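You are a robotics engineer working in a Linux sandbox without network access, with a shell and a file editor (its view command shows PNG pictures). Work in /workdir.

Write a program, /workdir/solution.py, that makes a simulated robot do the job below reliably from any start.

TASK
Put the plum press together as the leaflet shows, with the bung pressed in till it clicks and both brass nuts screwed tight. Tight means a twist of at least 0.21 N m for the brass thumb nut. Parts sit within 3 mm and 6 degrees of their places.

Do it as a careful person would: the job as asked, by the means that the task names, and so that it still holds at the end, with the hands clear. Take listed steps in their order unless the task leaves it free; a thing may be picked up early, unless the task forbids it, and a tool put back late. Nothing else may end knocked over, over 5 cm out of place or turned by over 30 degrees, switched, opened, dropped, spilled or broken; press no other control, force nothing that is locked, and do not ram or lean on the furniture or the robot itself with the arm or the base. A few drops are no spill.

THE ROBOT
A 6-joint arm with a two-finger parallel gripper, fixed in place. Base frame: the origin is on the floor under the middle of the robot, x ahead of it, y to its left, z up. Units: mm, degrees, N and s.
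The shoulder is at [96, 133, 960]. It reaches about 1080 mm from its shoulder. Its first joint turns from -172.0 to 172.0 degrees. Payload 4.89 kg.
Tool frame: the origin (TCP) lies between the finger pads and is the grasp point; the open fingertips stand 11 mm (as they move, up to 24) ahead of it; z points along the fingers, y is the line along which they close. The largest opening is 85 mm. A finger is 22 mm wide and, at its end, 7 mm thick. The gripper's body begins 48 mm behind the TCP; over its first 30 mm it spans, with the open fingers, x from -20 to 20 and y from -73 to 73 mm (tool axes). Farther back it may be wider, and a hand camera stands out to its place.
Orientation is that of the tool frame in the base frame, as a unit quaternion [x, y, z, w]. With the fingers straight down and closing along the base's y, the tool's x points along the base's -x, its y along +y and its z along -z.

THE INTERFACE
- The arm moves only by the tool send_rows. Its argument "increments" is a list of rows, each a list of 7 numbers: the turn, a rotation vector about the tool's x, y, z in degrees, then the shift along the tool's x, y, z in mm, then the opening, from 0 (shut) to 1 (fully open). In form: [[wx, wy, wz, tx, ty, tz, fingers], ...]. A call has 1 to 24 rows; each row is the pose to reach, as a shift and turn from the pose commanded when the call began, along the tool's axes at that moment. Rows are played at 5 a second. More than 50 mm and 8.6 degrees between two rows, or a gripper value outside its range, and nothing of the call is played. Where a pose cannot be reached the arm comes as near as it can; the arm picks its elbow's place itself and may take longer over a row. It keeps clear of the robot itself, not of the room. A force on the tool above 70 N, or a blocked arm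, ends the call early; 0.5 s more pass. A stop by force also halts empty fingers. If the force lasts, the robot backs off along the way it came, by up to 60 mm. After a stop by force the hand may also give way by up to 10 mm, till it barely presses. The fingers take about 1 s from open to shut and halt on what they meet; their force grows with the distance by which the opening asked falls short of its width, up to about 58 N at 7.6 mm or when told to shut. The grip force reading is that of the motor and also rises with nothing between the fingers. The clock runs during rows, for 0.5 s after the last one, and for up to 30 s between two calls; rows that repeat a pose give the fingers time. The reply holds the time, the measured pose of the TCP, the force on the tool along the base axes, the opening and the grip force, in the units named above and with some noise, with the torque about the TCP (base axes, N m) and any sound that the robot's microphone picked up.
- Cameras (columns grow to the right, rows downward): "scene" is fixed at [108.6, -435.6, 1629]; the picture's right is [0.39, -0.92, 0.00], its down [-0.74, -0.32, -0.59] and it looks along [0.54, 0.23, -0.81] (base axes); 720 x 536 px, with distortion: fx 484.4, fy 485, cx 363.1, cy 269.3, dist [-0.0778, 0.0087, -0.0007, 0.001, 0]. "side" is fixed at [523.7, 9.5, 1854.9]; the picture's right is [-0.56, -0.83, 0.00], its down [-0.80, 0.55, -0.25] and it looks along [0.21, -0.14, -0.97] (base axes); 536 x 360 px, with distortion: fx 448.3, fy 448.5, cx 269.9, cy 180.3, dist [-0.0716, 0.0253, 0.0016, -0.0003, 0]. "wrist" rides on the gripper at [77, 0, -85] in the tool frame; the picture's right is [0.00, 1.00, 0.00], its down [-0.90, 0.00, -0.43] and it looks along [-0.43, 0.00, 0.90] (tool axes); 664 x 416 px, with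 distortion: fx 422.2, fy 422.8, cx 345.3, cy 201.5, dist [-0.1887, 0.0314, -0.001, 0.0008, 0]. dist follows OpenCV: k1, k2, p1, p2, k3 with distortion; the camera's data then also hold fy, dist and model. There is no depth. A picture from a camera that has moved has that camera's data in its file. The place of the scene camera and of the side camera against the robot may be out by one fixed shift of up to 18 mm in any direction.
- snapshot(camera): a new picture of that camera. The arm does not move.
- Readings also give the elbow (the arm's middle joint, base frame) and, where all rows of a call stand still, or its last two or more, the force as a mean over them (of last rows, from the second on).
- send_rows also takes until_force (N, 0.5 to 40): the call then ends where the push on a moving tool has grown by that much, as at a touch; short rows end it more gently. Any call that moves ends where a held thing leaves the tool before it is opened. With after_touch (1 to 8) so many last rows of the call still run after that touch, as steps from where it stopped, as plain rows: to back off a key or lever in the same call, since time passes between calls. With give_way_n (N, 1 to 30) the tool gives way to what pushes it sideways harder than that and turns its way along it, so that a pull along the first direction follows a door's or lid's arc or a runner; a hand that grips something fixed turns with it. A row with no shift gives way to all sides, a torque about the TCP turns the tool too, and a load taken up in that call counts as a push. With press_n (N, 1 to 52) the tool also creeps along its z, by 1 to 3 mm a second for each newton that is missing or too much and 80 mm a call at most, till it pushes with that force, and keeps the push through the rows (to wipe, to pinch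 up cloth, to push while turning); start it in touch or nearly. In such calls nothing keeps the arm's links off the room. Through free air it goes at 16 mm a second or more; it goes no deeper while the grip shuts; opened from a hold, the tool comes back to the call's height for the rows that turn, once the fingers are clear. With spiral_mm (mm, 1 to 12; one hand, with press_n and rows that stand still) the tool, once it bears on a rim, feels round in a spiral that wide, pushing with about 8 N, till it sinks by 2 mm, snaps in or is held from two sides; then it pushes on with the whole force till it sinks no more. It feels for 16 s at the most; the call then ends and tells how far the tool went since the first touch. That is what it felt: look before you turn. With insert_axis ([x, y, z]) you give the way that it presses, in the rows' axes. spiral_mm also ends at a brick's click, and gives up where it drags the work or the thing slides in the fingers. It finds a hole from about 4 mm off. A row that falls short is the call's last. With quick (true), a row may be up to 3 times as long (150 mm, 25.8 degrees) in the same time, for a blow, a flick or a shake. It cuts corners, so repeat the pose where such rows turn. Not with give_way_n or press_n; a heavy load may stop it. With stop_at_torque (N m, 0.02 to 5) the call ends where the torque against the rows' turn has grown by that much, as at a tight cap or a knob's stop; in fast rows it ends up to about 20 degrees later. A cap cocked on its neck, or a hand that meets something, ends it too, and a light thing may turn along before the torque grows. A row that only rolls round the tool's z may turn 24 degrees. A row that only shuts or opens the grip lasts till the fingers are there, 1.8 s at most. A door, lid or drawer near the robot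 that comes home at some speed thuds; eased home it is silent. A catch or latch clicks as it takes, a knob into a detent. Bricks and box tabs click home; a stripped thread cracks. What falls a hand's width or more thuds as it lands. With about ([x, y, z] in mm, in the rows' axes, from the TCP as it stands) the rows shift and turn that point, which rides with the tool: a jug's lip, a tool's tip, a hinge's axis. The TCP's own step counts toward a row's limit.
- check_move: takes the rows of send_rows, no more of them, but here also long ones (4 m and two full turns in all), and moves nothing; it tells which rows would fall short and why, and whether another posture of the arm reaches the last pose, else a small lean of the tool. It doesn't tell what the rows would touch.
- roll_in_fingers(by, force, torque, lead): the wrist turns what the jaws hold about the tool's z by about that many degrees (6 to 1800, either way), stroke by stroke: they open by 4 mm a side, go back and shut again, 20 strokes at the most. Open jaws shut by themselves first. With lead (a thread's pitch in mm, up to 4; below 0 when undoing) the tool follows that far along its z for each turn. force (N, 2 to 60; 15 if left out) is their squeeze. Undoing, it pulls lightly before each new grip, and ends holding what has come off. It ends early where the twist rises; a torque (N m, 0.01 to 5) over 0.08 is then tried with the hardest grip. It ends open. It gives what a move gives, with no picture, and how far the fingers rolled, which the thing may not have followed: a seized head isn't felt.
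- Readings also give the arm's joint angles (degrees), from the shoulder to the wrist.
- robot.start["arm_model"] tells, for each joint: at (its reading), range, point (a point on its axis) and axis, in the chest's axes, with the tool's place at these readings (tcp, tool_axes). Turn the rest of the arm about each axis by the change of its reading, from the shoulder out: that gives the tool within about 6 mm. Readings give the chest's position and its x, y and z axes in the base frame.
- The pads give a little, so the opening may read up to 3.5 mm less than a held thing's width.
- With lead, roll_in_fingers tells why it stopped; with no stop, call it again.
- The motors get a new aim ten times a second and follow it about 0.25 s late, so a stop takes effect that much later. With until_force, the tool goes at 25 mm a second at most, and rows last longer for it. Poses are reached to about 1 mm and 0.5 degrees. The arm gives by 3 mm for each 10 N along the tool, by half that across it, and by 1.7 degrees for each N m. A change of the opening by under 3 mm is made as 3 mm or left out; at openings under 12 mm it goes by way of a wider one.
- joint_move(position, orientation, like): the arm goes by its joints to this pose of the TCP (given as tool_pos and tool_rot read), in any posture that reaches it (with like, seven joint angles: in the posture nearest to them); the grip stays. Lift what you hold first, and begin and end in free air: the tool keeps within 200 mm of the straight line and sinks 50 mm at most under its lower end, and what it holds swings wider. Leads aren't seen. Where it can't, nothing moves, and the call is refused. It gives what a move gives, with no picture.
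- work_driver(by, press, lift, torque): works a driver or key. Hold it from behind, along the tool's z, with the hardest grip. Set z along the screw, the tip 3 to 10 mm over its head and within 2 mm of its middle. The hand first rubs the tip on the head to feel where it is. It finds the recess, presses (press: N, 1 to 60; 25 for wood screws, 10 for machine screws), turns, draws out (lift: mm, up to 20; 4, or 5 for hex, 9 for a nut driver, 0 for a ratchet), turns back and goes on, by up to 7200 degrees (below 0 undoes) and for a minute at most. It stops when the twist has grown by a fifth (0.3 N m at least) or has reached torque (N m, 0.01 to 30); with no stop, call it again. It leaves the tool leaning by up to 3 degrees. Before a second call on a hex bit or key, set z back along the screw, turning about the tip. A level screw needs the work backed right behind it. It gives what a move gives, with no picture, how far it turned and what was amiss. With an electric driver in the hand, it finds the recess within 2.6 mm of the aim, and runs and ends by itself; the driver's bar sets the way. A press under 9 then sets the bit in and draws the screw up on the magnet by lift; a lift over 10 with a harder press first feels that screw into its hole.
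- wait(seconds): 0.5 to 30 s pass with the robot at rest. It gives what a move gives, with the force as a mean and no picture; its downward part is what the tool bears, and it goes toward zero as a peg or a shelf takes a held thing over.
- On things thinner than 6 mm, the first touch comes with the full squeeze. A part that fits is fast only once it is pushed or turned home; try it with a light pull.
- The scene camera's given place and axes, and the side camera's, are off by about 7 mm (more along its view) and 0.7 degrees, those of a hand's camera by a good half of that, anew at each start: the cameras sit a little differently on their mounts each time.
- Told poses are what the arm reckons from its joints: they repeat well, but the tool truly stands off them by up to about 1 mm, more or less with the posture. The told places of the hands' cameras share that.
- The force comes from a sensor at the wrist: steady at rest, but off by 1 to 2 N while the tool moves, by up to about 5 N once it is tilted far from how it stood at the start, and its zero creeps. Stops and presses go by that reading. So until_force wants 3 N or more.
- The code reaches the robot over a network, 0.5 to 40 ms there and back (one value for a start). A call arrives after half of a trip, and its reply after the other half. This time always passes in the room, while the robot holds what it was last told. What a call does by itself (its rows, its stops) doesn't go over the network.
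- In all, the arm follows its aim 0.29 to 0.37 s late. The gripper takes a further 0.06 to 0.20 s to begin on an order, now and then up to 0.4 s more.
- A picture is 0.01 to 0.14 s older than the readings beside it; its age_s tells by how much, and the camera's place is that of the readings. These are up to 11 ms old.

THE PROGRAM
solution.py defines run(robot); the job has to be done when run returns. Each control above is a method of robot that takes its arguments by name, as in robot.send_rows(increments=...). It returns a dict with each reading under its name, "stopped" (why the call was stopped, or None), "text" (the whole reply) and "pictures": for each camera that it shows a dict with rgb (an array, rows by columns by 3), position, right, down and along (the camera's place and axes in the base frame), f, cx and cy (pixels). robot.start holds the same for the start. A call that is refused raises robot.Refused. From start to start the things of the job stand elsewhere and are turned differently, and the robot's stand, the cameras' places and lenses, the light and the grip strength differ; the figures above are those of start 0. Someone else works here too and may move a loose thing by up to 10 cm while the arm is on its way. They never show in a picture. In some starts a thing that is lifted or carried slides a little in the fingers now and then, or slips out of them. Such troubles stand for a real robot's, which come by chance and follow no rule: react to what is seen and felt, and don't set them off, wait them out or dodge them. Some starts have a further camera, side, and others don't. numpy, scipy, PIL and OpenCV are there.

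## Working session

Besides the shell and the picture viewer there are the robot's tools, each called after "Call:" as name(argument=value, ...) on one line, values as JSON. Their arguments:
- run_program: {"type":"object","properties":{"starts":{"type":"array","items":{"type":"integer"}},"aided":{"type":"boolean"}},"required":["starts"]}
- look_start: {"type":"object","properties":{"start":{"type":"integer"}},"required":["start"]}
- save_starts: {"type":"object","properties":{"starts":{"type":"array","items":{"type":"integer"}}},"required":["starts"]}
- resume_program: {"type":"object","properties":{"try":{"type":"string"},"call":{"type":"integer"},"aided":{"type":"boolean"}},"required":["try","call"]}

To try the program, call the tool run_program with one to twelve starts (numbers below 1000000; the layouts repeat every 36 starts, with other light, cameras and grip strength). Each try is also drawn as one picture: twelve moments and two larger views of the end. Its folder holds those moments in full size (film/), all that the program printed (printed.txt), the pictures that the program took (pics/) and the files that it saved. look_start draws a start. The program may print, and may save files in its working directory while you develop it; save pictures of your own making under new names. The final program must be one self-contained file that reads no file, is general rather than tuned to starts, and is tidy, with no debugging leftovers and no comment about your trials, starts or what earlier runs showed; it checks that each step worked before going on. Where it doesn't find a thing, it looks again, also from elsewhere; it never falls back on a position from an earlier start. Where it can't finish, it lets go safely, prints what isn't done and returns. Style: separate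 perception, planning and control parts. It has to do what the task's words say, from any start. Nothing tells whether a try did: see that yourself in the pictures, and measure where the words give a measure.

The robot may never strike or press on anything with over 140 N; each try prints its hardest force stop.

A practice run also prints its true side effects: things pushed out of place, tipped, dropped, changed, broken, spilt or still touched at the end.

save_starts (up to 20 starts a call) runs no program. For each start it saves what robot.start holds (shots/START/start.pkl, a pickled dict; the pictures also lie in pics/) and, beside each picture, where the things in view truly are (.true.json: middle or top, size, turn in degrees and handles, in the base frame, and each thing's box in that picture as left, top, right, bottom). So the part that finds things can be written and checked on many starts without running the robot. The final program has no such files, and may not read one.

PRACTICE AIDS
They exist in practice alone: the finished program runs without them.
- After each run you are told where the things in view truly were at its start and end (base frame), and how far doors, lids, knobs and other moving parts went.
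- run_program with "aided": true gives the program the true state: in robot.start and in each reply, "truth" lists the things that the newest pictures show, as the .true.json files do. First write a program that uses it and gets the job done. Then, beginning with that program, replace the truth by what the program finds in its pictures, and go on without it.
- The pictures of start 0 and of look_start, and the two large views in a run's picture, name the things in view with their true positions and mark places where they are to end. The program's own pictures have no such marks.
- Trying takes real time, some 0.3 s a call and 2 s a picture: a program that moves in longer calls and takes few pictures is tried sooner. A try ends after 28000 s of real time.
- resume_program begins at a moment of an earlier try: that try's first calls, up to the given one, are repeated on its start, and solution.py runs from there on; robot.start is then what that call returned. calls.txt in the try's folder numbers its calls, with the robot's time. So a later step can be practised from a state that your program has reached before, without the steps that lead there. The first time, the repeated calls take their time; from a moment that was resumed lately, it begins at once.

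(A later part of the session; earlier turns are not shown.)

```bash
cd /workdir; cat src/60_grasps.py src/70_arm.py
```

```text
# ======================================================================
# Planning: how to take a part, and where to set it down to take it anew
# ======================================================================

HOVER = 40.0
REGRASP_COST = 2.5


@dataclass
class Grasps:
    """Tool poses in a part's frame, with the widths held and a cost for weakness."""
    tools: np.ndarray
    widths: np.ndarray
    costs: np.ndarray

    def __add__(self, other):
        return Grasps(*(np.concatenate([getattr(self, name), getattr(other, name)]) for name in vars(self)))

    def at(self, poses):
        return Grasps(np.concatenate([T @ self.tools for T in poses]),
                      np.tile(self.widths, len(poses)), np.tile(self.costs, len(poses)))


def pinches(centre, half_x, half_z, width, cost=0.0, angles=range(0, 360, 12)):
    """Grasps that close along y on a flat or a line of the part, coming from all round. Angle 0 is from above."""
    spread = np.linspace(-1, 1, 7)
    patch = np.array([(u * half_x, 0, v * half_z) for u in spread for v in spread])
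    tools, holds = [], []
    for angle in angles:
        hand = turn(EY, angle + 180)
        x, _, z = apply(inverse(hand), patch).T
        for aside, beyond in product((0, -5.5, 5.5), (4.5, 2, 0, -2, -4.5, -7, -10)):
            hold = np.mean(np.clip(np.minimum(12 - np.abs(x - aside), z.max() + beyond - z) / 4, 0, 1))
            tool = pose(centre) @ hand @ shift(aside, 0, z.max() + beyond - finger_reach(width))
            tools += [tool, tool @ turn(UP, 180)]
            holds += [hold - 0.01 * abs(aside)] * 2
    holds = np.array(holds) / max(holds)
    firm = holds > 0.15
    return Grasps(np.array(tools)[firm], np.full(firm.sum(), width), cost + 4 * (1 - holds[firm]) ** 2)


def corner_pinches(corner, width, cost):
    """Slanting grasps with the pads' corners at this point, for a part that lies with its -x side on the ground."""
    tools = np.array([pose(corner) @ turn(EY, angle + 180) @ shift(-11, 0, -finger_reach(width)) @ S
                      for angle in (42, 48, 54, 60, 66) for S in spins(180)])
    return Grasps(tools, np.full(len(tools), width), np.full(len(tools), cost))


@lru_cache(maxsize=None)
def grasps_of(kind):
    downward = range(-108, 109, 12)
    if kind is Stave:
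        across = (-105, -90, -75, 75, 90, 105)
        faces = pinches((0, 0, 76), 10, 7, 8.1, 0.0, range(-96, 97, 6)) + pinches((0, 0, 50), 10, 7, 8.1, 1.0, across)
        edges = (pinches((0, 0, 76), 3, 7, 22.0, 1.0, downward) + pinches((0, 0, 50), 3, 7, 22.0, 1.0, across)
                 + corner_pinches((-3, 0, 76), 22.0, 2.0).at(spins(180)))
        return (faces + edges.at([turn(UP, 90)])).at([np.eye(4), STAVE_FLIP])
    if kind is Bung:
        ends = pinches((0, 4.9, 0), 3, 3, 29.8, 1.0, range(0, 360, 30)).at([turn(EX, 90)])
        sides = pinches((0, 0, 12.5), 0, 6, 15.8, angles=range(-140, 141, 10))
        x, _, z = apply_each(np.linalg.inv(sides.tools), 1.6 * UP).T
        on_flange = (np.abs(x) < 13) & (z < finger_reach(15.8) + 2)
        sides.widths[on_flange] = 18.2
        sides.costs += on_flange + 2.5 * unit(apply_each(sides.tools, CAMERA_MOUNT[:3, 3]))[:, 2] ** 8
        return sides.at(spins(30, 180)) + ends
    if kind is Hoop:
        return pinches((0, 50.4, 12), 8, 4, 17.2, angles=range(-48, 49, 6)).at(spins(15))
    if kind is Piston:
        return (pinches((0, 0, 70), 0, 9, 22.0, angles=downward).at(spins(15, 180))
                + pinches((0, 0, 50), 0, 9, 22.0, 1.0, range(-72, 73, 12)).at(spins(30, 180)))
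    if kind is Yoke:
        tip = pinches((0, 0, 71.5), 3, 4.5, 7.8, angles=downward)
        lower = pinches((0, 0, 18), 0, 4, 22.8, 2.0, downward) + pinches((0, 0, 42), 0, 9, 11.4, 1.5, downward)
        return (tip + lower).at([turn(UP, 90)]) + tip
    if kind is Handle:
        hub = pinches((0, 0, 2), 0, 4.5, 23.9, angles=range(-48, 49, 12))
        crown = pinches((0, 0, 6.3), 0, 1.5, 23.9, 5.0, [0]).at([turn(UP, 90)])
        grip = pinches((48, 0, 0), 12, 0, 15.2, 1.5, (-20, 0, 20)).at(spins(180))
        faces = pinches((0, 0, 7), 4, 3, 15.6, 1.5, range(-36, 37, 12))
        return ((hub + crown).at([np.eye(4), turn(EX, 180)]) + faces.at([turn(EX, 90), turn(EX, -90)])
                + grip.at([turn(EX, roll) for roll in range(0, 360, 15)]))
    return pinches((0, 0, 2.5), 2.5, 4.5, 28.3, angles=range(0, 360, 15)).at(spins(30, 180))


def free_spots(scene, room, thing, R):
    """On each board the best point for the part, turned by R: with room round it, near to it and in easy reach."""
    shape, chosen = thing.kind.shape, []
    footprint = thinned((apply(R, shape.sketch) - apply(R, shape.middle))[:, :2], 9.0)
    in_the_way = room.coarse.data[room.coarse.data[:, 2] > TABLE + BOARD_TOP + 2]
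    if shape.radius < 30:
        in_the_way = np.concatenate([in_the_way, [T[:3, 3] for T in scene.sockets(Stave) + scene.sockets(Bung)]])
    obstacles = cKDTree(thinned(in_the_way[:, :2], 4.0))
    for board in scene.all(Rack, Tray):
        half = board.kind.shape.triangles.max(axis=(0, 1))[:2] - np.abs(footprint @ board.pose[:2, :2]).max(axis=0) - 14
        spots = apply(board.pose, [(x, y, BOARD_TOP) for x, y in product(*(np.arange(-h, h + 1, 12) for h in half))])
        free = obstacles.query(spots[:, None, :2] + footprint, distance_upper_bound=40)[0].min(axis=1)
        merit = (np.minimum(free, 40) - 0.04 * np.linalg.norm(spots - thing.middle, axis=1)
                 - 0.3 * np.maximum(np.linalg.norm(spots - SHOULDER, axis=1) - 830, 0))
        if free.max() > 9:
            chosen.append(spots[np.argmax(np.where(free > 9, merit, -np.inf))])
    return chosen


def standing_on(shape, spot, R):
    """The pose in which the shape, turned by R, stands with its middle over the spot."""
    T = moved(R, spot - apply(R, shape.middle))
    return raised(T, spot[2] - apply(T, shape.feet)[:, 2].min())


def rests_of(scene, room, thing):
    """Places for setting a part down: pairs of the pose in which it is let go and the one that it then takes."""
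    kind, level = thing.kind, (np.eye(4),) * 2
    ways = {Bung: [(turn(EY, 94.5) @ S,) * 2 for S in spins(90)],
            Stave: [(turn(EX, 90) @ S,) * 2 for S in spins(90)],
            Yoke: [],
            Nut: [level, (turn(EY, 180),) * 2] + [(turn(EY, 90) @ S,) * 2 for S in spins(60)],
            Handle: [(turn(EX, roll),) * 2 for roll in range(0, 360, 90)]
            + [(turn(EX, roll + lean), turn(EX, roll)) for roll in (0, 180) for lean in (-44, 44)]}
    empty = [T for T in scene.sockets(kind) if kind is not Bung and room.coarse.query(apply(T, kind.shape.middle))[0] > 12]
    return ([(T @ L,) * 2 for T in empty for L in likenesses(kind)]
            + [tuple(standing_on(kind.shape, spot, S @ R) for R in way) for S in spins(30)
               for way in ways.get(kind, [level]) for spot in free_spots(scene, room, thing, S @ way[1])])


@dataclass
class Access:
    """How the open hand comes to a grasp or leaves it: its opening, and the direction away."""
    cost: float
    opening: float = 0.0
    away: np.ndarray = None


def access(room, part, T, width):
    """The best way of the hand to the tool pose T round a part (its points in the tool frame)."""
    lift = (0, 10, 22, HOVER)
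    if not all(room.leeway(raised(T, height), width) > 0.6 for height in lift):
        return Access(np.inf)
    best = Access(np.inf)
    for play, away in product((5.0, 2.5), (-T[:3, 2], UP)):
        opening, least = width + 2 * play, 4.0
        for distance in lift:
            own = box_distance(part - distance * away @ T[:3, :3], gripper_boxes(opening))
            least = min(least, room.leeway(moved(T, distance * away), opening), own + 2.5 if own > 0.4 else 0)
            if least < 0.6:
                break
        cost = 1.5 * (1 - least / 4) ** 2 + (0.5 if play < 5 else 0)
        if least >= 0.6 and cost < best.cost and reachable(moved(T, HOVER * away)):
            best = Access(cost, opening, away)
        if best.cost < 0.5:
            break
    return best


@dataclass
class Move:
    """Take a part by this grasp, and bring it to the target: one of the seats, or a rest on the way there."""
    grasp: np.ndarray
    width: float
    taking: Access
    target: np.ndarray
    leaving: Access
    outcome: np.ndarray
    final: bool


def rough_costs(scene, T, grasps):
    """For each grasp of a part in this pose, the cost of the hand's pose, with no regard to obstacles."""
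    tools = T @ grasps.tools
    lowest = (tools[:, 2, 3] + tools[:, 2, 2] * finger_reach(grasps.widths)
              - 11 * np.abs(tools[:, 2, 0]) - (grasps.widths / 2 + 9.7) * np.abs(tools[:, 2, 1]))
    possible = (lowest > scene.level(disc(T[:3, 3], 30, 30)).min() + 0.5) & (tools[:, 2, 2] < -0.3)
    costs = np.full(len(tools), np.inf, np.float32)
    costs[possible] = np.maximum(effort(tools[possible]), effort(raised(tools[possible], HOVER)))
    return costs


def aversion(tools, shunned):
    """For each tool pose, a cost for being like those that have failed."""
    apart = np.abs(tools - np.reshape(shunned, (-1, 1, 4, 4)))
    unlike = np.linalg.norm(apart[..., :3, 3], axis=2) / 8 + apart[..., :3, :3].max(axis=(2, 3)) / 0.4
    return 2 * np.exp(-unlike).sum(axis=0)


def cheapest_chain(costs, weakness, rest_count, direct):
    """The (grasp, station) pairs of the cheapest way from station 0 to a seat, by two rests at most.

    The stations are the part's pose, the rests as let go, the rests as they then lie, and the seats.
    Unless direct is allowed, the way leads by a rest.
    """
    taking, (letting_go, lying, seating) = costs[:, 0], np.split(costs[:, 1:], [rest_count, 2 * rest_count], axis=1)
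    to_seat = seating.min(axis=1) + 1.5 * weakness
    at_once = to_seat + (0 if direct else np.inf)
    ahead, levels = to_seat if rest_count else at_once, []
    for straight in (to_seat, at_once) if rest_count else ():
        from_rest = lying + (weakness + ahead)[:, None]
        by_rest = letting_go + from_rest.min(axis=0) + REGRASP_COST
        levels.append((straight, by_rest, from_rest))
        ahead = np.minimum(straight, by_rest.min(axis=1))
    grasp = int(np.argmin(taking + weakness + ahead))
    if not np.isfinite(taking[grasp] + ahead[grasp]):
        return None
    chain = [(grasp, 0)]
    for straight, by_rest, from_rest in reversed(levels):
        rest = int(np.argmin(by_rest[grasp]))
        if straight[grasp] <= by_rest[grasp, rest]:
            break
        chain += [(grasp, 1 + rest), (int(np.argmin(from_rest[:, rest])), 1 + rest_count + rest)]
        grasp = chain[-1][0]
    return chain + [(grasp, 1 + 2 * rest_count + int(np.argmin(seating[grasp])))]


def plan_move(scene, thing, shunned, direct, held=None):
    """The first move of the best way to bring the thing to an open place, or None.

    shunned are tool poses that have failed. Unless direct is allowed, the part is first set down. held is the
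    grasp and the width of a part that is in the hand already. Near rests are preferred, and far places, so that
    the ring of staves is closed from behind and little is carried over it.
    """
    kind, room = thing.kind, Room(other for other in scene.things if other is not thing)
    rests = rests_of(scene, room, thing)
    seats = [T @ L for T in scene.open_places(kind) for L in likenesses(kind)]
    stations = [thing.pose] + [rest[0] for rest in rests] + [rest[1] for rest in rests] + seats
    grasps, first_seat = grasps_of(kind), 1 + 2 * len(rests)
    if held:
        grasps = grasps + Grasps(held[0][None], np.array([held[1]]), np.zeros(1))
    costs = np.column_stack([rough_costs(scene, T, grasps) for T in stations])
    distances = np.linalg.norm((apply_each(np.array(stations), kind.shape.middle) - thing.middle)[:, :2], axis=1)
    costs[:, 1:1 + len(rests)] += 0.008 * distances[1:1 + len(rests)]
    costs[:, first_seat:] += 0.015 * (distances[first_seat:].max() - distances[first_seat:])
    costs[:, 0] += aversion(thing.pose @ grasps.tools, shunned)
    checked = {}
    if held:
        costs[:-1, 0], costs[-1, 0] = np.inf, 0
        checked[len(costs) - 1, 0] = Access(0.0)
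    while chain := cheapest_chain(costs, grasps.costs, len(rests), direct):
        for grasp, station in chain:
            if (grasp, station) not in checked:
                tool, width = grasps.tools[grasp], grasps.widths[grasp]
                checked[grasp, station] = access(room, apply(inverse(tool), kind.shape.cloud), stations[station] @ tool, width)
                costs[grasp, station] += checked[grasp, station].cost
                break
        else:
            (grasp, station), final = chain[1], len(chain) == 2
            return Move(grasps.tools[grasp], grasps.widths[grasp], checked[chain[0]], stations[station],
                        checked[chain[1]], stations[station if final else station + len(rests)], final)
    return None


def drag_ways(scene, room, thing):
    """Level shifts that take a part out into the open, the best first. They end among the boards, on the table."""
    points = apply(thing.pose, thing.kind.shape.sketch)
    walls = room.fine.data[room.fine.data[:, 2] > points[:, 2].min() + 2]
    solid, plan = cKDTree(walls), cKDTree(thinned(walls[:, :2], 3.0))
    corners = np.concatenate([other.marks[:, :2] for other in scene.all(Pan, Rack, Tray)])
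    safe = cv2.convexHull(corners.astype(np.float32))

    def rubbing(way):
        return np.mean(solid.query(points + way, distance_upper_bound=2)[0] < 2)

    def merit(way):
        length = np.linalg.norm(way)
        space = min(plan.query(points[:, :2] + way[:2])[0].min(), 60)
        inside = cv2.pointPolygonTest(safe, tuple(map(float, (thing.middle + way)[:2])), True)
        return (space - 0.2 * length + 3 * min(inside, 0)
                - 600 * max(rubbing(way * share / length) for share in steps(0, length, 4)))

    return sorted((length * heading(yaw) for yaw in range(0, 360, 15) for length in (25, 45, 70)), key=merit)[::-1]


def fingertip_poses(thing):
    """Poses in which the shut fingers' lowest edge lies on the part, and a cost for being off its middle."""
    cloud = apply(thing.pose, thing.kind.shape.cloud)
    spots = thinned(cloud[:, :2], 10.0)
    spots = spots[np.argsort(np.linalg.norm(spots - thing.middle[:2], axis=1))[:24]]
    tops = np.array([(*spot, cloud[np.linalg.norm(cloud[:, :2] - spot, axis=1) < 6, 2].max()) for spot in spots])
    tip = np.column_stack([rectangle(22, 14), np.full(4, finger_reach(0))])
    poses = []
    for z in [-UP] + [heading(yaw) * slope - UP for yaw in range(0, 360, 45) for slope in (0.3, 0.7)]:
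        for roll in range(-150, 151, 30):
            R = rolled(thing.middle, z, roll)[:3, :3]
            lowest = np.average(tip @ R.T, axis=0, weights=np.exp(-(tip @ R[2] - (tip @ R[2]).min())))
            poses += [pose(top - lowest, R) for top in tops]
    return np.array(poses), np.resize(np.linalg.norm(spots - thing.middle[:2], axis=1) / 8, len(poses))


def plan_drag(scene, thing, shunned):
    """For a part that cannot be grasped: a pose of the shut hand on it and a shift to slide it by, or None."""
    room = Room(other for other in scene.things if other is not thing)
    poses, costs = fingertip_poses(thing)
    costs = costs + effort(poses) + aversion(poses, shunned)
    free = (T for T in poses[np.argsort(costs)[:np.isfinite(costs).sum()]]
            if all(room.leeway(raised(T, height), 0) > 2 for height in (0, 15, HOVER)))
    for way, T in product(drag_ways(scene, room, thing)[:6], islice(free, 20)):
        path = leg(T, moved(T, way), 8.0) + [moved(T, way + HOVER * UP)]
        if all(reachable(P) and room.leeway(P, 0) > 2 for P in path):
            return T, way
    return None


@dataclass
class Stroke:
    """How the hand turns a nut: round this point of its axis, in this attitude, by span degrees at a time."""
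    home: np.ndarray
    attitude: np.ndarray
    span: float
    fast_step: float

    def tool(self, height, angle):
        """The tool's pose for the nut this high over its home, at this clockwise angle from the stroke's middle."""
        return raised(pose(self.home), height - 2.5) @ turn(UP, -angle) @ self.attitude @ shift(z=-finger_reach(28))

    def angle_of(self, T):
        return wrap(bearing(self.attitude[:3, 1]) - bearing(T[:3, 1]))

    def turned(self, T, angle):
        return pose(self.home) @ turn(UP, -angle) @ pose(-self.home) @ T


def plan_stroke(home):
    """The hand points straight down if it reaches so far; else it leans back, and turns in shorter strokes."""
    for roll, lean, span, fast_step in ((-7.5, 0, 285, 22), (0, 7, 130, 8), (0, 13, 90, 8)):
        attitude = pose(rotation=(rolled(home, -UP, roll) @ turn(EY, -lean))[:3, :3])
        stroke = Stroke(home, attitude, span, fast_step)
        if all(reachable(stroke.tool(NUT_PROUD + 25, side * span / 2)) for side in (-1, 1)):
            return stroke
    raise Setback("a nut is out of reach")
# ======================================================================
# Control: the arm, its fingers and its camera
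# ======================================================================

MAX_ROWS = 24
GIVE = np.array([0.19, 0.19, 0.38])


class Arm:
    """Moves the tool to poses in the base frame, and keeps track of the pose last commanded."""

    def __init__(self, robot):
        self.robot, self.reply = robot, robot.start
        self.aim, self.landings = self.pose, 1
        self.opening = min(self.width, MAX_OPENING)
        self.mount = CAMERA_MOUNT

    @property
    def pose(self):
        return pose(self.reply["tool_pos"], Rotation.from_quat(self.reply["tool_rot"]).as_matrix())

    @property
    def width(self):
        return float(self.reply["gripper_width"])

    @property
    def force(self):
        return np.array(self.reply["force"], float)

    @property
    def twist(self):
        """The torque against a clockwise turn, seen from above."""
        return float(self.reply["torque"][2])

    def heard(self, *sounds):
        lines = [line for line in self.reply["text"].lower().splitlines() if line.startswith("heard")]
        return any(sound in line for line in lines for sound in sounds)

    def play(self, poses, **options):
        """One call of rows. Returns whether it ran to its end."""
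        steps = [untwist(inverse(self.aim) @ T) for T in poses]
        rows = [[*map(float, step[3:]), *map(float, step[:3]), self.opening / MAX_OPENING] for step in steps]
        try:
            self.reply = self.robot.send_rows(increments=rows, **options)
        except self.robot.Refused as refusal:
            raise Setback(f"a move was refused: {refusal}") from refusal
        start, self.aim = self.aim, poses[-1]
        if "on the row's line" in self.reply["text"]:
            way = (self.aim - start)[:3, 3]
            self.aim = between(start, self.aim, (self.pose - start)[:3, 3] @ way / max(way @ way, 1e-9))
        elif self.reply["stopped"] or "now the measured one" in self.reply["text"]:
            self.aim, self.landings = self.pose, 1
        elif "press_n" in options:
            self.aim, self.landings = self.pose @ pose(-GIVE * (self.force @ self.pose[:3, :3])), 0
        return not self.reply["stopped"]

    def play_all(self, poses, **options):
        return all(self.play(poses[first:first + MAX_ROWS], **options) for first in range(0, len(poses), MAX_ROWS))

    def note_landing(self):
        """In free air the tool lands round the commanded pose, so the landings tell where that is."""
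        distance, angle = gap(self.aim, self.pose)
        self.landings = 1 if distance > 2.5 or angle > 1.5 else min(self.landings + 1, 10)
        self.aim = between(self.aim, self.pose, 1.0 / self.landings)

    def move(self, *waypoints, step=45.0):
        """Through free air, by way of these poses, with a halt at each."""
        for route in (waypoints, waypoints[-1:], waypoints[-1:]):
            poses = [T for A, B in zip((self.aim, *route), route) for T in leg(A, B, step) + [B]][:-1]
            if not self.play_all(poses):
                raise Setback(f"the arm was stopped: {self.reply['stopped']}")
            self.note_landing()
            distance, angle = gap(self.aim, waypoints[-1])
            if distance < 1.2 and angle < 1.0:
                return
        raise Setback("the arm fell short of its goal")

    def feel(self, goal, force, step=4.0):
        """Straight toward the goal till the tool meets this force. Returns whether it met it."""
        return not self.play(leg(self.aim, goal, max(step, gap(self.aim, goal)[0] / (MAX_ROWS - 0.1))), until_force=force)

    def press(self, force, rows=5, **options):
        """Push straight down with this force."""
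        self.play([self.aim] * rows, press_n=force, insert_axis=[*map(float, -self.aim[2, :3])], **options)

    def ease(self):
        """Stop pushing, and stay."""
        if gap(self.aim, self.pose)[0] > 1.5:
            self.play(leg(self.aim, self.pose, 4.0))

    def grip(self, opening):
        self.opening = float(np.clip(opening, 0, MAX_OPENING))
        self.play([self.aim])

    def rest(self):
        self.reply = self.robot.wait(seconds=0.5)

    def look(self):
        view = View(self.robot.snapshot(camera="wrist")["pictures"]["wrist"])
        view.ride(pose(self.reply["tool_pos"], (view.told @ inverse(CAMERA_MOUNT))[:3, :3]), self.mount, self.width)
        return view


@dataclass
class Hold:
    """A part between the fingers, and its pose in the tool frame."""
    thing: Thing
    pose: np.ndarray
    width: float
    setbacks: int = 0


class Pilot:
    """Takes the hand, with what it holds, round the things on the table."""

    def __init__(self, arm, scene):
        self.arm, self.scene, self.hold = arm, scene, None

    def room(self):
        return Room(thing for thing in self.scene.things if not self.hold or thing is not self.hold.thing)

    def travel(self, goal, opening=None):
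        """Go to the goal; an empty hand takes this opening where there is room for it."""
        arm, room = self.arm, self.room()
        load = apply(self.hold.pose, self.hold.thing.kind.shape.sketch) if self.hold else None
        if not self.hold and opening is not None and abs(opening - arm.opening) > 1:
            for rise in range(0, 200, 25):
                over = within_reach(raised(arm.aim, rise))
                if room.clearance(over, max(opening, arm.width)) > 10:
                    break
            if rise:
                arm.move(over)
            arm.grip(opening)
        way = room.route(arm.aim, goal, arm.width, load)
        if way is None:
            raise Setback("there is no clear way")
        arm.move(*way)

    def rise(self, height):
        if height > 1:
            self.arm.move(within_reach(raised(self.arm.aim, height)), step=20)

    def has_lost(self):
        return self.hold is not None and self.arm.width < self.hold.width - 4

    def check_hold(self):
        if self.has_lost():
            raise Setback(f"the {self.hold.thing.kind.name} has slipped out")

    def note_loss(self):
        """If the part has slipped out, it is taken to lie under the hand. Returns whether it has."""
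        lost = self.has_lost()
        if lost:
            thing, T = self.hold.thing, self.arm.pose @ self.hold.pose
            under = apply(T, thing.kind.shape.middle)[:2]
            thing.pose, self.hold = standing_on(thing.kind.shape, np.append(under, self.scene.ground(under)), T), None
        return lost

    def look_from(self, poses):
        views = []
        for T in poses:
            try:
                self.travel(T, MAX_OPENING)
                views.append(self.arm.look())
                if self.hold:
                    views[-1].hide(self.hold.thing.kind.shape.at(views[-1].tool @ self.hold.pose))
            except Setback as setback:
                self.check_hold()
                print(f"A view is left out: {setback}.")
        return views

    def look_round(self, marks, distance, count, but=None, seen_from=()):
        return self.look_from(viewpoints(self.scene, marks, distance, count, self.arm.aim, but, seen_from))
```

```bash
cd /workdir; cat src/30_vision.py
```

```text
# ======================================================================
# Perception: pictures, and fitting a shape's edges to them
# ======================================================================


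GRADIENT_UNIT = np.float32(1e-4)


class View:
    """One picture with its lens and the pose of its camera (x right, y down, z along)."""

    def __init__(self, picture, camera=None):
        self.rgb = np.ascontiguousarray(picture["rgb"])
        self.told = pose(picture["position"], Rotation.from_matrix(
            np.column_stack([picture["right"], picture["down"], picture["along"]])).as_matrix())
        self.camera = self.told if camera is None else camera
        self.focal = np.array([picture["f"], picture.get("fy", picture["f"])])
        self.centre = np.array([picture["cx"], picture["cy"]])
        self.dist = np.array(picture.get("dist", np.zeros(5)), float)
        self.size = np.array(self.rgb.shape[1::-1])
        self.tool, self.spread = None, {}
        self.hidden = np.zeros(self.rgb.shape[:2], np.uint8)

    def ride(self, tool, mount, width):
        """Take this as the wrist camera's picture, with the fingers in it."""
        self.tool, self.camera = tool, tool @ mount
        for low, high in gripper_boxes(width)[:12]:
            corners = np.stack(np.meshgrid(*np.linspace(low, high, 3).T), -1).reshape(-1, 3)
            outline = cv2.convexHull(np.round(self.project(apply(tool, corners))).astype(np.int32))
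            cv2.fillConvexPoly(self.hidden, outline, 1)
        self.hidden = cv2.dilate(self.hidden, np.ones((5, 5), np.uint8))

    def hide(self, shape):
        """Leave out the pixels that this shape takes up."""
        for triangle in np.round(self.project(shape.triangles)).astype(np.int32):
            cv2.fillConvexPoly(self.hidden, triangle, 1)

    @property
    def eye(self):
        return self.camera[:3, 3]

    def project(self, points):
        local = (np.asarray(points, float) - self.eye) @ self.camera[:3, :3]
        x, y = np.moveaxis(np.clip(local[..., :2] / np.maximum(local[..., 2:], 1.0), -1.3, 1.3), -1, 0)
        k1, k2, p1, p2, k3 = self.dist
        r2 = x * x + y * y
        radial = 1 + r2 * (k1 + r2 * (k2 + r2 * k3))
        return self.centre + self.focal * np.stack([x * radial + 2 * p1 * x * y + p2 * (r2 + 2 * x * x),
                                                    y * radial + p1 * (r2 + 2 * y * y) + 2 * p2 * x * y], -1)

    def rays(self, pixels):
        matrix = np.array([[self.focal[0], 0, self.centre[0]], [0, self.focal[1], self.centre[1]], [0, 0, 1]])
        flat = cv2.undistortPoints(np.asarray(pixels, float).reshape(-1, 1, 2), matrix, self.dist)[:, 0]
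        return unit(np.column_stack([flat, np.ones(len(flat))])) @ self.camera[:3, :3].T

    def on_level(self, pixels, z):
        rays = self.rays(pixels)
        return self.eye + rays * ((z - self.eye[2]) / np.minimum(rays[:, 2], -1e-3))[:, None]

    def shows(self, pixels, margin=3):
        """Which pixels lie in the picture and clear of the robot's own fingers."""
        inside = np.all((pixels > margin) & (pixels < self.size - 1 - margin), axis=-1)
        column, row = np.moveaxis(np.clip(pixels, 0, self.size - 1).astype(int), -1, 0)
        return inside & (self.hidden[row, column] == 0)

    @cached_property
    def gradients(self):
        """Column and row gradients of brightness and of two colour contrasts, even in light and shade."""
        tone = np.log(self.rgb.astype(np.float32) + 40.0)
        light = cv2.GaussianBlur(tone.mean(axis=2), (0, 0), 0.7)
        colour = cv2.GaussianBlur(np.dstack([tone[..., 0] - tone[..., 1], tone[..., 1] - tone[..., 2]]), (0, 0), 1.0)
        planes = np.dstack([light, 1.2 * colour])
        return [(cv2.Scharr(planes, cv2.CV_32F, dx, dy) / (32 * GRADIENT_UNIT)).astype(np.int16) for dx, dy in ((1, 0), (0, 1))]

    @cached_property
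    def grain(self):
        """The size of a gradient that is mere noise."""
        return float(np.percentile(np.linalg.norm(self.gradients[0][::3, ::3], axis=2), 40)) * GRADIENT_UNIT + 0.001

    @cached_property
    def edge_maps(self):
        """For each of eight directions, how strong an edge runs by each pixel."""
        gx, gy = (g * GRADIENT_UNIT for g in self.gradients)
        maps = []
        for c, s, _ in np.float32([heading(22.5 * k) for k in range(8)]):
            across, along = np.linalg.norm(gx * c + gy * s, axis=2), np.linalg.norm(gx * s - gy * c, axis=2)
            clear = np.maximum(across - 1.5 * along - self.grain, 0)
            maps.append(np.round(127 * clear / (clear + 4 * self.grain + 0.03)))
        return np.array(maps, np.uint8)

    def spread_edges(self, tolerance):
        """The edge maps, smeared over this many pixels and with even clutter taken out."""
        if tolerance not in self.spread:
            patch = cv2.getStructuringElement(cv2.MORPH_ELLIPSE, (2 * tolerance - 1,) * 2)
            near = [cv2.GaussianBlur(cv2.dilate(m, patch), (0, 0), tolerance / 2) for m in self.edge_maps]
            self.spread = {tolerance: np.array([m - 0.5 * cv2.blur(m, (8 * tolerance,) * 2) for m in near], np.int8)}
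        return self.spread[tolerance]

    @cached_property
    def tints(self):
        """Loose masks of the kit's colours."""
        tone = np.log(cv2.GaussianBlur(self.rgb, (0, 0), 1.0).astype(np.float32) + 8.0)
        rosy, warm, light = tone[..., 0] - tone[..., 1], tone[..., 1] - tone[..., 2], tone.mean(axis=2)
        light = light - np.percentile(light[self.hidden == 0], 70)
        around = cv2.medianBlur(np.ascontiguousarray(self.rgb[..., 0]), 101)
        glare = (self.rgb[..., 1] > 245) & (around < 235)
        return {"red": (rosy > 0.6) & (warm < 0.6 * rosy),
                "brass": (warm > 0.62) & (rosy < 0.5 * warm + 0.05) | glare,
                "beech": (rosy > 0.2) & (rosy < 0.7) & (warm > 0.3) & (warm < 1.1),
                "black": (tone[..., 0] < np.log(around + 8.0) - 0.3) & (rosy + warm < 0.55),
                "walnut": (light < -0.1) & (rosy > 0.05) & (rosy < 0.5) & (warm > 0.1),
                "paper": (light > -0.6) & (np.abs(rosy) < 0.25) & (np.abs(warm) < 0.25),
                "steel": np.ones(light.shape, bool)}

    def tinted(self, tint, points, radius=0):
        """For each point: 1 if the picture has that colour there or within radius pixels, 0 if not, nan if unseen."""
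        mask = cv2.dilate(self.tints[tint].astype(np.uint8), np.ones((2 * radius + 1,) * 2, np.uint8))
        pixels = self.project(points)
        column, row = np.clip(np.round(pixels), 0, self.size - 1).astype(int).T
        return np.where(self.shows(pixels), mask[row, column], np.nan)


def sample(image, pixels):
    pixels = np.asarray(pixels, np.float32)
    return cv2.remap(image, pixels[..., 0], pixels[..., 1], cv2.INTER_LINEAR, borderMode=cv2.BORDER_REPLICATE)


def blocked(points, eye, triangles):
    """Which points have one of the triangles between them and the eye."""
    if not len(triangles) or not len(points):
        return np.zeros(len(points), bool)
    a, b, c = np.moveaxis(triangles - eye, 1, 0)
    volume = np.sum(a * np.cross(b, c), axis=1)
    front = volume < -1e-6
    a, b, c, volume = a[front], b[front], c[front], volume[front, None]
    sides = np.float32([(np.cross(p, q) / volume).T for p, q in ((b, c), (c, a), (a, b))])
    hits = []
    for rays in np.array_split(np.float32(points - eye), len(points) // 200 + 1):
        u, v, w = rays @ sides
        hits.append(np.any((u >= 0) & (v >= 0) & (w >= 0) & (u + v + w > 1.004), axis=1))
    return np.concatenate(hits)


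def outline(shape, eye, spacing):
    """Points on the shape's edges as seen from the eye, this angle apart, with their directions and outsides."""
    a, b, n1, n2 = np.moveaxis(shape.edges, 1, 0)
    toward = unit(eye - (a + b) / 2)
    f1, f2 = np.sum(n1 * toward, axis=1), np.sum(n2 * toward, axis=1)
    crease = (np.sum(n1 * n2, axis=1) < 0.5) & (np.maximum(f1, f2) > 0.05)
    index = np.flatnonzero(crease | (f1 * f2 < 0))
    lengths = np.linalg.norm(unit(a[index] - eye) - unit(b[index] - eye), axis=1)
    ends = np.concatenate([[0], np.cumsum(lengths)])
    marks = np.arange(spacing / 2, ends[-1], spacing)
    which = np.searchsorted(ends, marks) - 1
    share, index = (marks - ends[which]) / lengths[which], index[which]
    points = a[index] + share[:, None] * (b - a)[index]
    lifted = points + 0.3 * unit(n1 + n2)[index]
    keep = ~blocked(lifted, eye, shape.triangles)
    return points[keep], unit(b - a)[index[keep]], lifted[keep]


def visible_edges(shape, T, view, cover=None, spacing=3.0):
    """Points (in the shape's frame) on the edges that the view should show, with their directions."""
    points, directions, lifted = outline(shape, apply(inverse(T), view.eye), spacing / view.focal[0])
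    keep = view.shows(view.project(apply(T, points)))
    if cover is not None:
        keep[keep] = ~blocked(apply(T, lifted[keep]), view.eye, cover.triangles)
    return points[keep], directions[keep]


def edge_frames(view, points, directions):
    """Pixels of edge points (base frame), and the edges' normals in the picture."""
    pixels = view.project(points)
    along = unit(view.project(points + 0.1 * directions) - pixels)
    return pixels, np.stack([-along[..., 1], along[..., 0]], -1)


def edge_profiles(view, pixels, normals, offsets):
    """How strongly an edge of the right direction shows at these offsets along the normals."""
    along = np.stack([normals[:, 1], -normals[:, 0]], -1)
    spots = pixels[:, None] + offsets[None, :, None] * normals[:, None]
    gx, gy = (sum(sample(g, spots + k * along[:, None]) * GRADIENT_UNIT for k in (-1.2, 0, 1.2)) / 3 for g in view.gradients)
    nx, ny = normals[:, 0, None, None], normals[:, 1, None, None]
    return np.linalg.norm(gx * nx + gy * ny, axis=2), np.linalg.norm(gx * ny - gy * nx, axis=2)


def find_edges(view, pixels, normals, reach):
    """For each point, the offset (pixels) to the likeliest edge within reach, and a weight from 0 to 1."""
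    step = 0.5 if reach < 6 else 1.0
    offsets = np.arange(-np.ceil(reach + 1), np.ceil(reach + 1) + 0.01, step)
    across, along = edge_profiles(view, pixels, normals, offsets)
    inner = across[:, 1:-1]
    clear = np.maximum(inner - 1.5 * along[:, 1:-1] - view.grain, 0)
    weight = clear / (clear + 4 * view.grain + 0.01) * ((inner >= across[:, :-2]) & (inner > across[:, 2:]))
    best = np.argmax(weight * np.exp(-1.0 * (offsets[1:-1] / reach) ** 2), axis=1)
    rows = np.arange(len(best))
    low, top, high = (across[rows, best + k] for k in range(3))
    fine = 0.5 * (low - high) / np.minimum(low - 2 * top + high, -1e-9)
    return offsets[best + 1] + step * np.clip(fine, -0.5, 0.5), weight[rows, best]


@dataclass
class Match:
    """Model edge points, how their pixels move with them, and how far off the picture's edges lie."""
    points: np.ndarray
    slopes: np.ndarray
    offsets: np.ndarray
    weights: np.ndarray

    def levers(self, T):
        """How the pixels move with a twist of the points in the frame T."""
        slopes = self.slopes @ T[:3, :3]
        return np.hstack([slopes, np.radians(np.cross(apply(inverse(T), self.points), slopes))])


def match_edges(points, directions, T, view, reach):
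    points, directions = apply(T, points), directions @ T[:3, :3].T
    if not len(points):
        return Match(points, points, np.zeros(0), np.zeros(0))
    pixels, normals = edge_frames(view, points, directions)
    slopes = np.column_stack([np.sum((view.project(points + 0.1 * axis) - pixels) * normals, axis=1) / 0.1
                              for axis in np.eye(3)])
    return Match(points, slopes, *find_edges(view, pixels, normals, reach))


def robust_step(levers, offsets, weights, reach, slack, so_far):
    """The step that brings most points onto their edges. slack is each unknown's spread; 0 holds it."""
    stiffness = 1.0 / np.maximum(slack, 1e-5) ** 2
    step = np.zeros(len(stiffness))
    for scale in (0.7, 0.5, 0.35, 0.3, 0.3):
        w = weights / (1 + ((offsets - levers @ step) / (scale * reach)) ** 2) ** 2
        step = np.linalg.solve(levers.T @ (levers * w[:, None]) + np.diag(stiffness),
                               levers.T @ (w * offsets) - stiffness * so_far)
    return step


@dataclass
class Fit:
    pose: np.ndarray
    score: float
    count: int

    @property
    def merit(self):
        return self.score * self.count / (self.count + 60)


def fit(shape, guess, views, slack, cover=None, reaches=(8, 5, 3, 2, 1.5), spacing=3.0):
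    """Move the shape from the guess till its edges lie on those of the pictures.

    slack is how far it may be off along (mm) and about (degrees) its own axes. The score is the share
    of its visible edges that the pictures confirm.
    """
    T, so_far, slack = guess, np.zeros(6), np.asarray(slack, float)
    edges, edges_at, score, count = None, None, 0.0, 0
    for reach in reaches if views else ():
        if edges is None or max(gap(T, edges_at)) > 1.5:
            edges, edges_at = [visible_edges(shape, T, view, cover, spacing) for view in views], T
        matches = [match_edges(*seen, T, view, reach) for seen, view in zip(edges, views)]
        levers = np.concatenate([m.levers(T) for m in matches])
        offsets, weights = (np.concatenate([getattr(m, name) for m in matches]) for name in ("offsets", "weights"))
        count = len(offsets)
        if count < 8:
            return Fit(T, 0.0, count)
        step = robust_step(levers, offsets, weights, reach, slack, so_far)
        T, so_far = T @ twist(step), so_far + step
        score = float(np.mean(weights * np.exp(-(1.5 * (offsets - levers @ step) / reach) ** 2)))
    return Fit(T, score, count)


def refit(shape, T, views, about, slack, cover=None, reaches=(9, 6, 4, 2.5)):
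    """A fit whose slack is given along and about the axes of another frame."""
    local = inverse(about) @ T
    found = fit(shape.at(local), about, views, slack, cover, reaches)
    return Fit(found.pose @ local, found.score, found.count)


def calibrate(shape, guess, views, mount, reaches):
    """Find the pose of a level thing and the wrist camera's mount together, from views all round."""
    T = guess
    slack = np.concatenate([[30, 30, 30, 0, 0, 10], [8, 8, 8, 1, 1, 1], np.full(3 * len(views), 0.05)])
    so_far = np.zeros(len(slack))
    for reach in reaches:
        levers, offsets, weights = [], [], []
        for k, view in enumerate(views):
            own = slice(12 + 3 * k, 15 + 3 * k)
            view.camera = moved(view.tool, so_far[own]) @ mount
            match = match_edges(*visible_edges(shape, T, view), T, view, reach)
            block = np.zeros((len(match.points), len(slack)))
            block[:, :6], block[:, 6:12], block[:, own] = match.levers(T), -match.levers(view.camera), -match.slopes
            levers.append(block)
            offsets.append(match.offsets)
            weights.append(match.weights)
        levers, offsets, weights = map(np.concatenate, (levers, offsets, weights))
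        step = robust_step(levers, offsets, weights, reach, slack, so_far)
        T, mount, so_far = T @ twist(step[:6]), mount @ twist(step[6:12]), so_far + step
    for view in views:
        view.camera = view.tool @ mount
    score = float(np.mean(weights * np.exp(-(offsets - levers @ step) ** 2)))
    return Fit(T, score, len(offsets)), mount


def colour_match(shape, tint, T, views, cover):
    """How well the patch of a colour agrees with the shape's silhouette, from 0 to 1."""
    middle, triangles = apply(T, shape.middle), apply(T, shape.triangles)
    grid = disc((0, 0), 1.4 * shape.radius, shape.radius / 7)
    both, either = 0.0, 20.0
    for view in views:
        points = apply(frame(middle, middle - view.eye, view.camera[:3, 0]), np.column_stack([grid, np.zeros(len(grid))]))
        coloured = view.tinted(tint, points)
        seen = np.isfinite(coloured) & ~blocked(points, view.eye, cover.triangles if cover else ())
        inside = blocked(2 * points[seen] - view.eye, view.eye, triangles)
        both += np.sum(inside & (coloured[seen] > 0))
        either += np.sum(inside | (coloured[seen] > 0))
    return both / either


def colour_share(shape, tint, T, views, cover):
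    """How much of the shape's visible surface has the colour in the pictures."""
    points = apply(T, shape.middle + 0.85 * (shape.sketch - shape.middle))
    coloured = np.concatenate([view.tinted(tint, points[~blocked(points, view.eye, cover.triangles if cover else ())])
                               for view in views])
    return np.nansum(coloured) / max(np.isfinite(coloured).sum(), 1)


@lru_cache(maxsize=None)
def sparse_outline(shape, direction):
    """A few dozen edge points of the shape as seen from this rounded direction."""
    points, directions, _ = outline(shape, shape.middle + 420 * unit(direction), shape.radius / 12000)
    chosen = np.unique(np.linspace(0, len(points) - 1, 56).astype(int))
    return points[chosen], directions[chosen]


def edge_support(shape, rotation, places, views, tolerance):
    """How well the pictures' edges fit the shape, turned so, at each of these nearby places."""
    total, count = np.zeros(len(places)), np.full(len(places), 25.0)
    T = pose(places.mean(axis=0), rotation)
    for view in views:
        toward = unit(apply(inverse(T), view.eye) - shape.middle)
        points, directions = (p @ rotation.T for p in sparse_outline(shape, tuple(np.round(toward * 6))))
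        normals = edge_frames(view, points + T[:3, 3], directions)[1]
        bins = np.round(np.degrees(np.arctan2(normals[:, 1], normals[:, 0])) / 22.5).astype(int) % 8
        pixels = view.project(places[:, None] + points)
        column, row = np.moveaxis(np.clip(np.round(pixels), 0, view.size - 1).astype(int), -1, 0)
        shown = view.shows(pixels)
        total += np.sum(view.spread_edges(tolerance)[bins, row, column] * shown, axis=1)
        count += shown.sum(axis=1)
    return total / count


def search(shape, spots, rotations, views, ground, tolerance, keep):
    """The likeliest poses of the shape, lying on the ground with its middle over one of the spots."""
    found = []
    tiles = np.unique(np.floor(spots / 110), axis=0, return_inverse=True)[1].ravel()
    for tile in np.unique(tiles):
        middles = spots[tiles == tile]
        near = [view for view in views if view.shows(view.project([*middles.mean(axis=0), ground(middles[0])]), -120)]
        for rotation in rotations:
            origins = middles - (rotation @ shape.middle)[:2]
            feet = shape.feet @ rotation.T
            places = np.column_stack([origins, np.max(ground(origins[:, None] + feet[:, :2]) - feet[:, 2], axis=1)])
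            scores = edge_support(shape, rotation, places, near, tolerance)
            found += [(scores[k], pose(places[k], rotation)) for k in np.argsort(-scores)[:3]]
    best = []
    for _, T in sorted(found, key=lambda item: -item[0])[:40 * keep]:
        alike = [B for B in best if np.linalg.norm(apply(B, shape.middle) - apply(T, shape.middle)) < 12]
        if len(alike) < 4 and all(gap(B, T)[1] > 20 for B in alike):
            best.append(T)
    return best[:keep]
```

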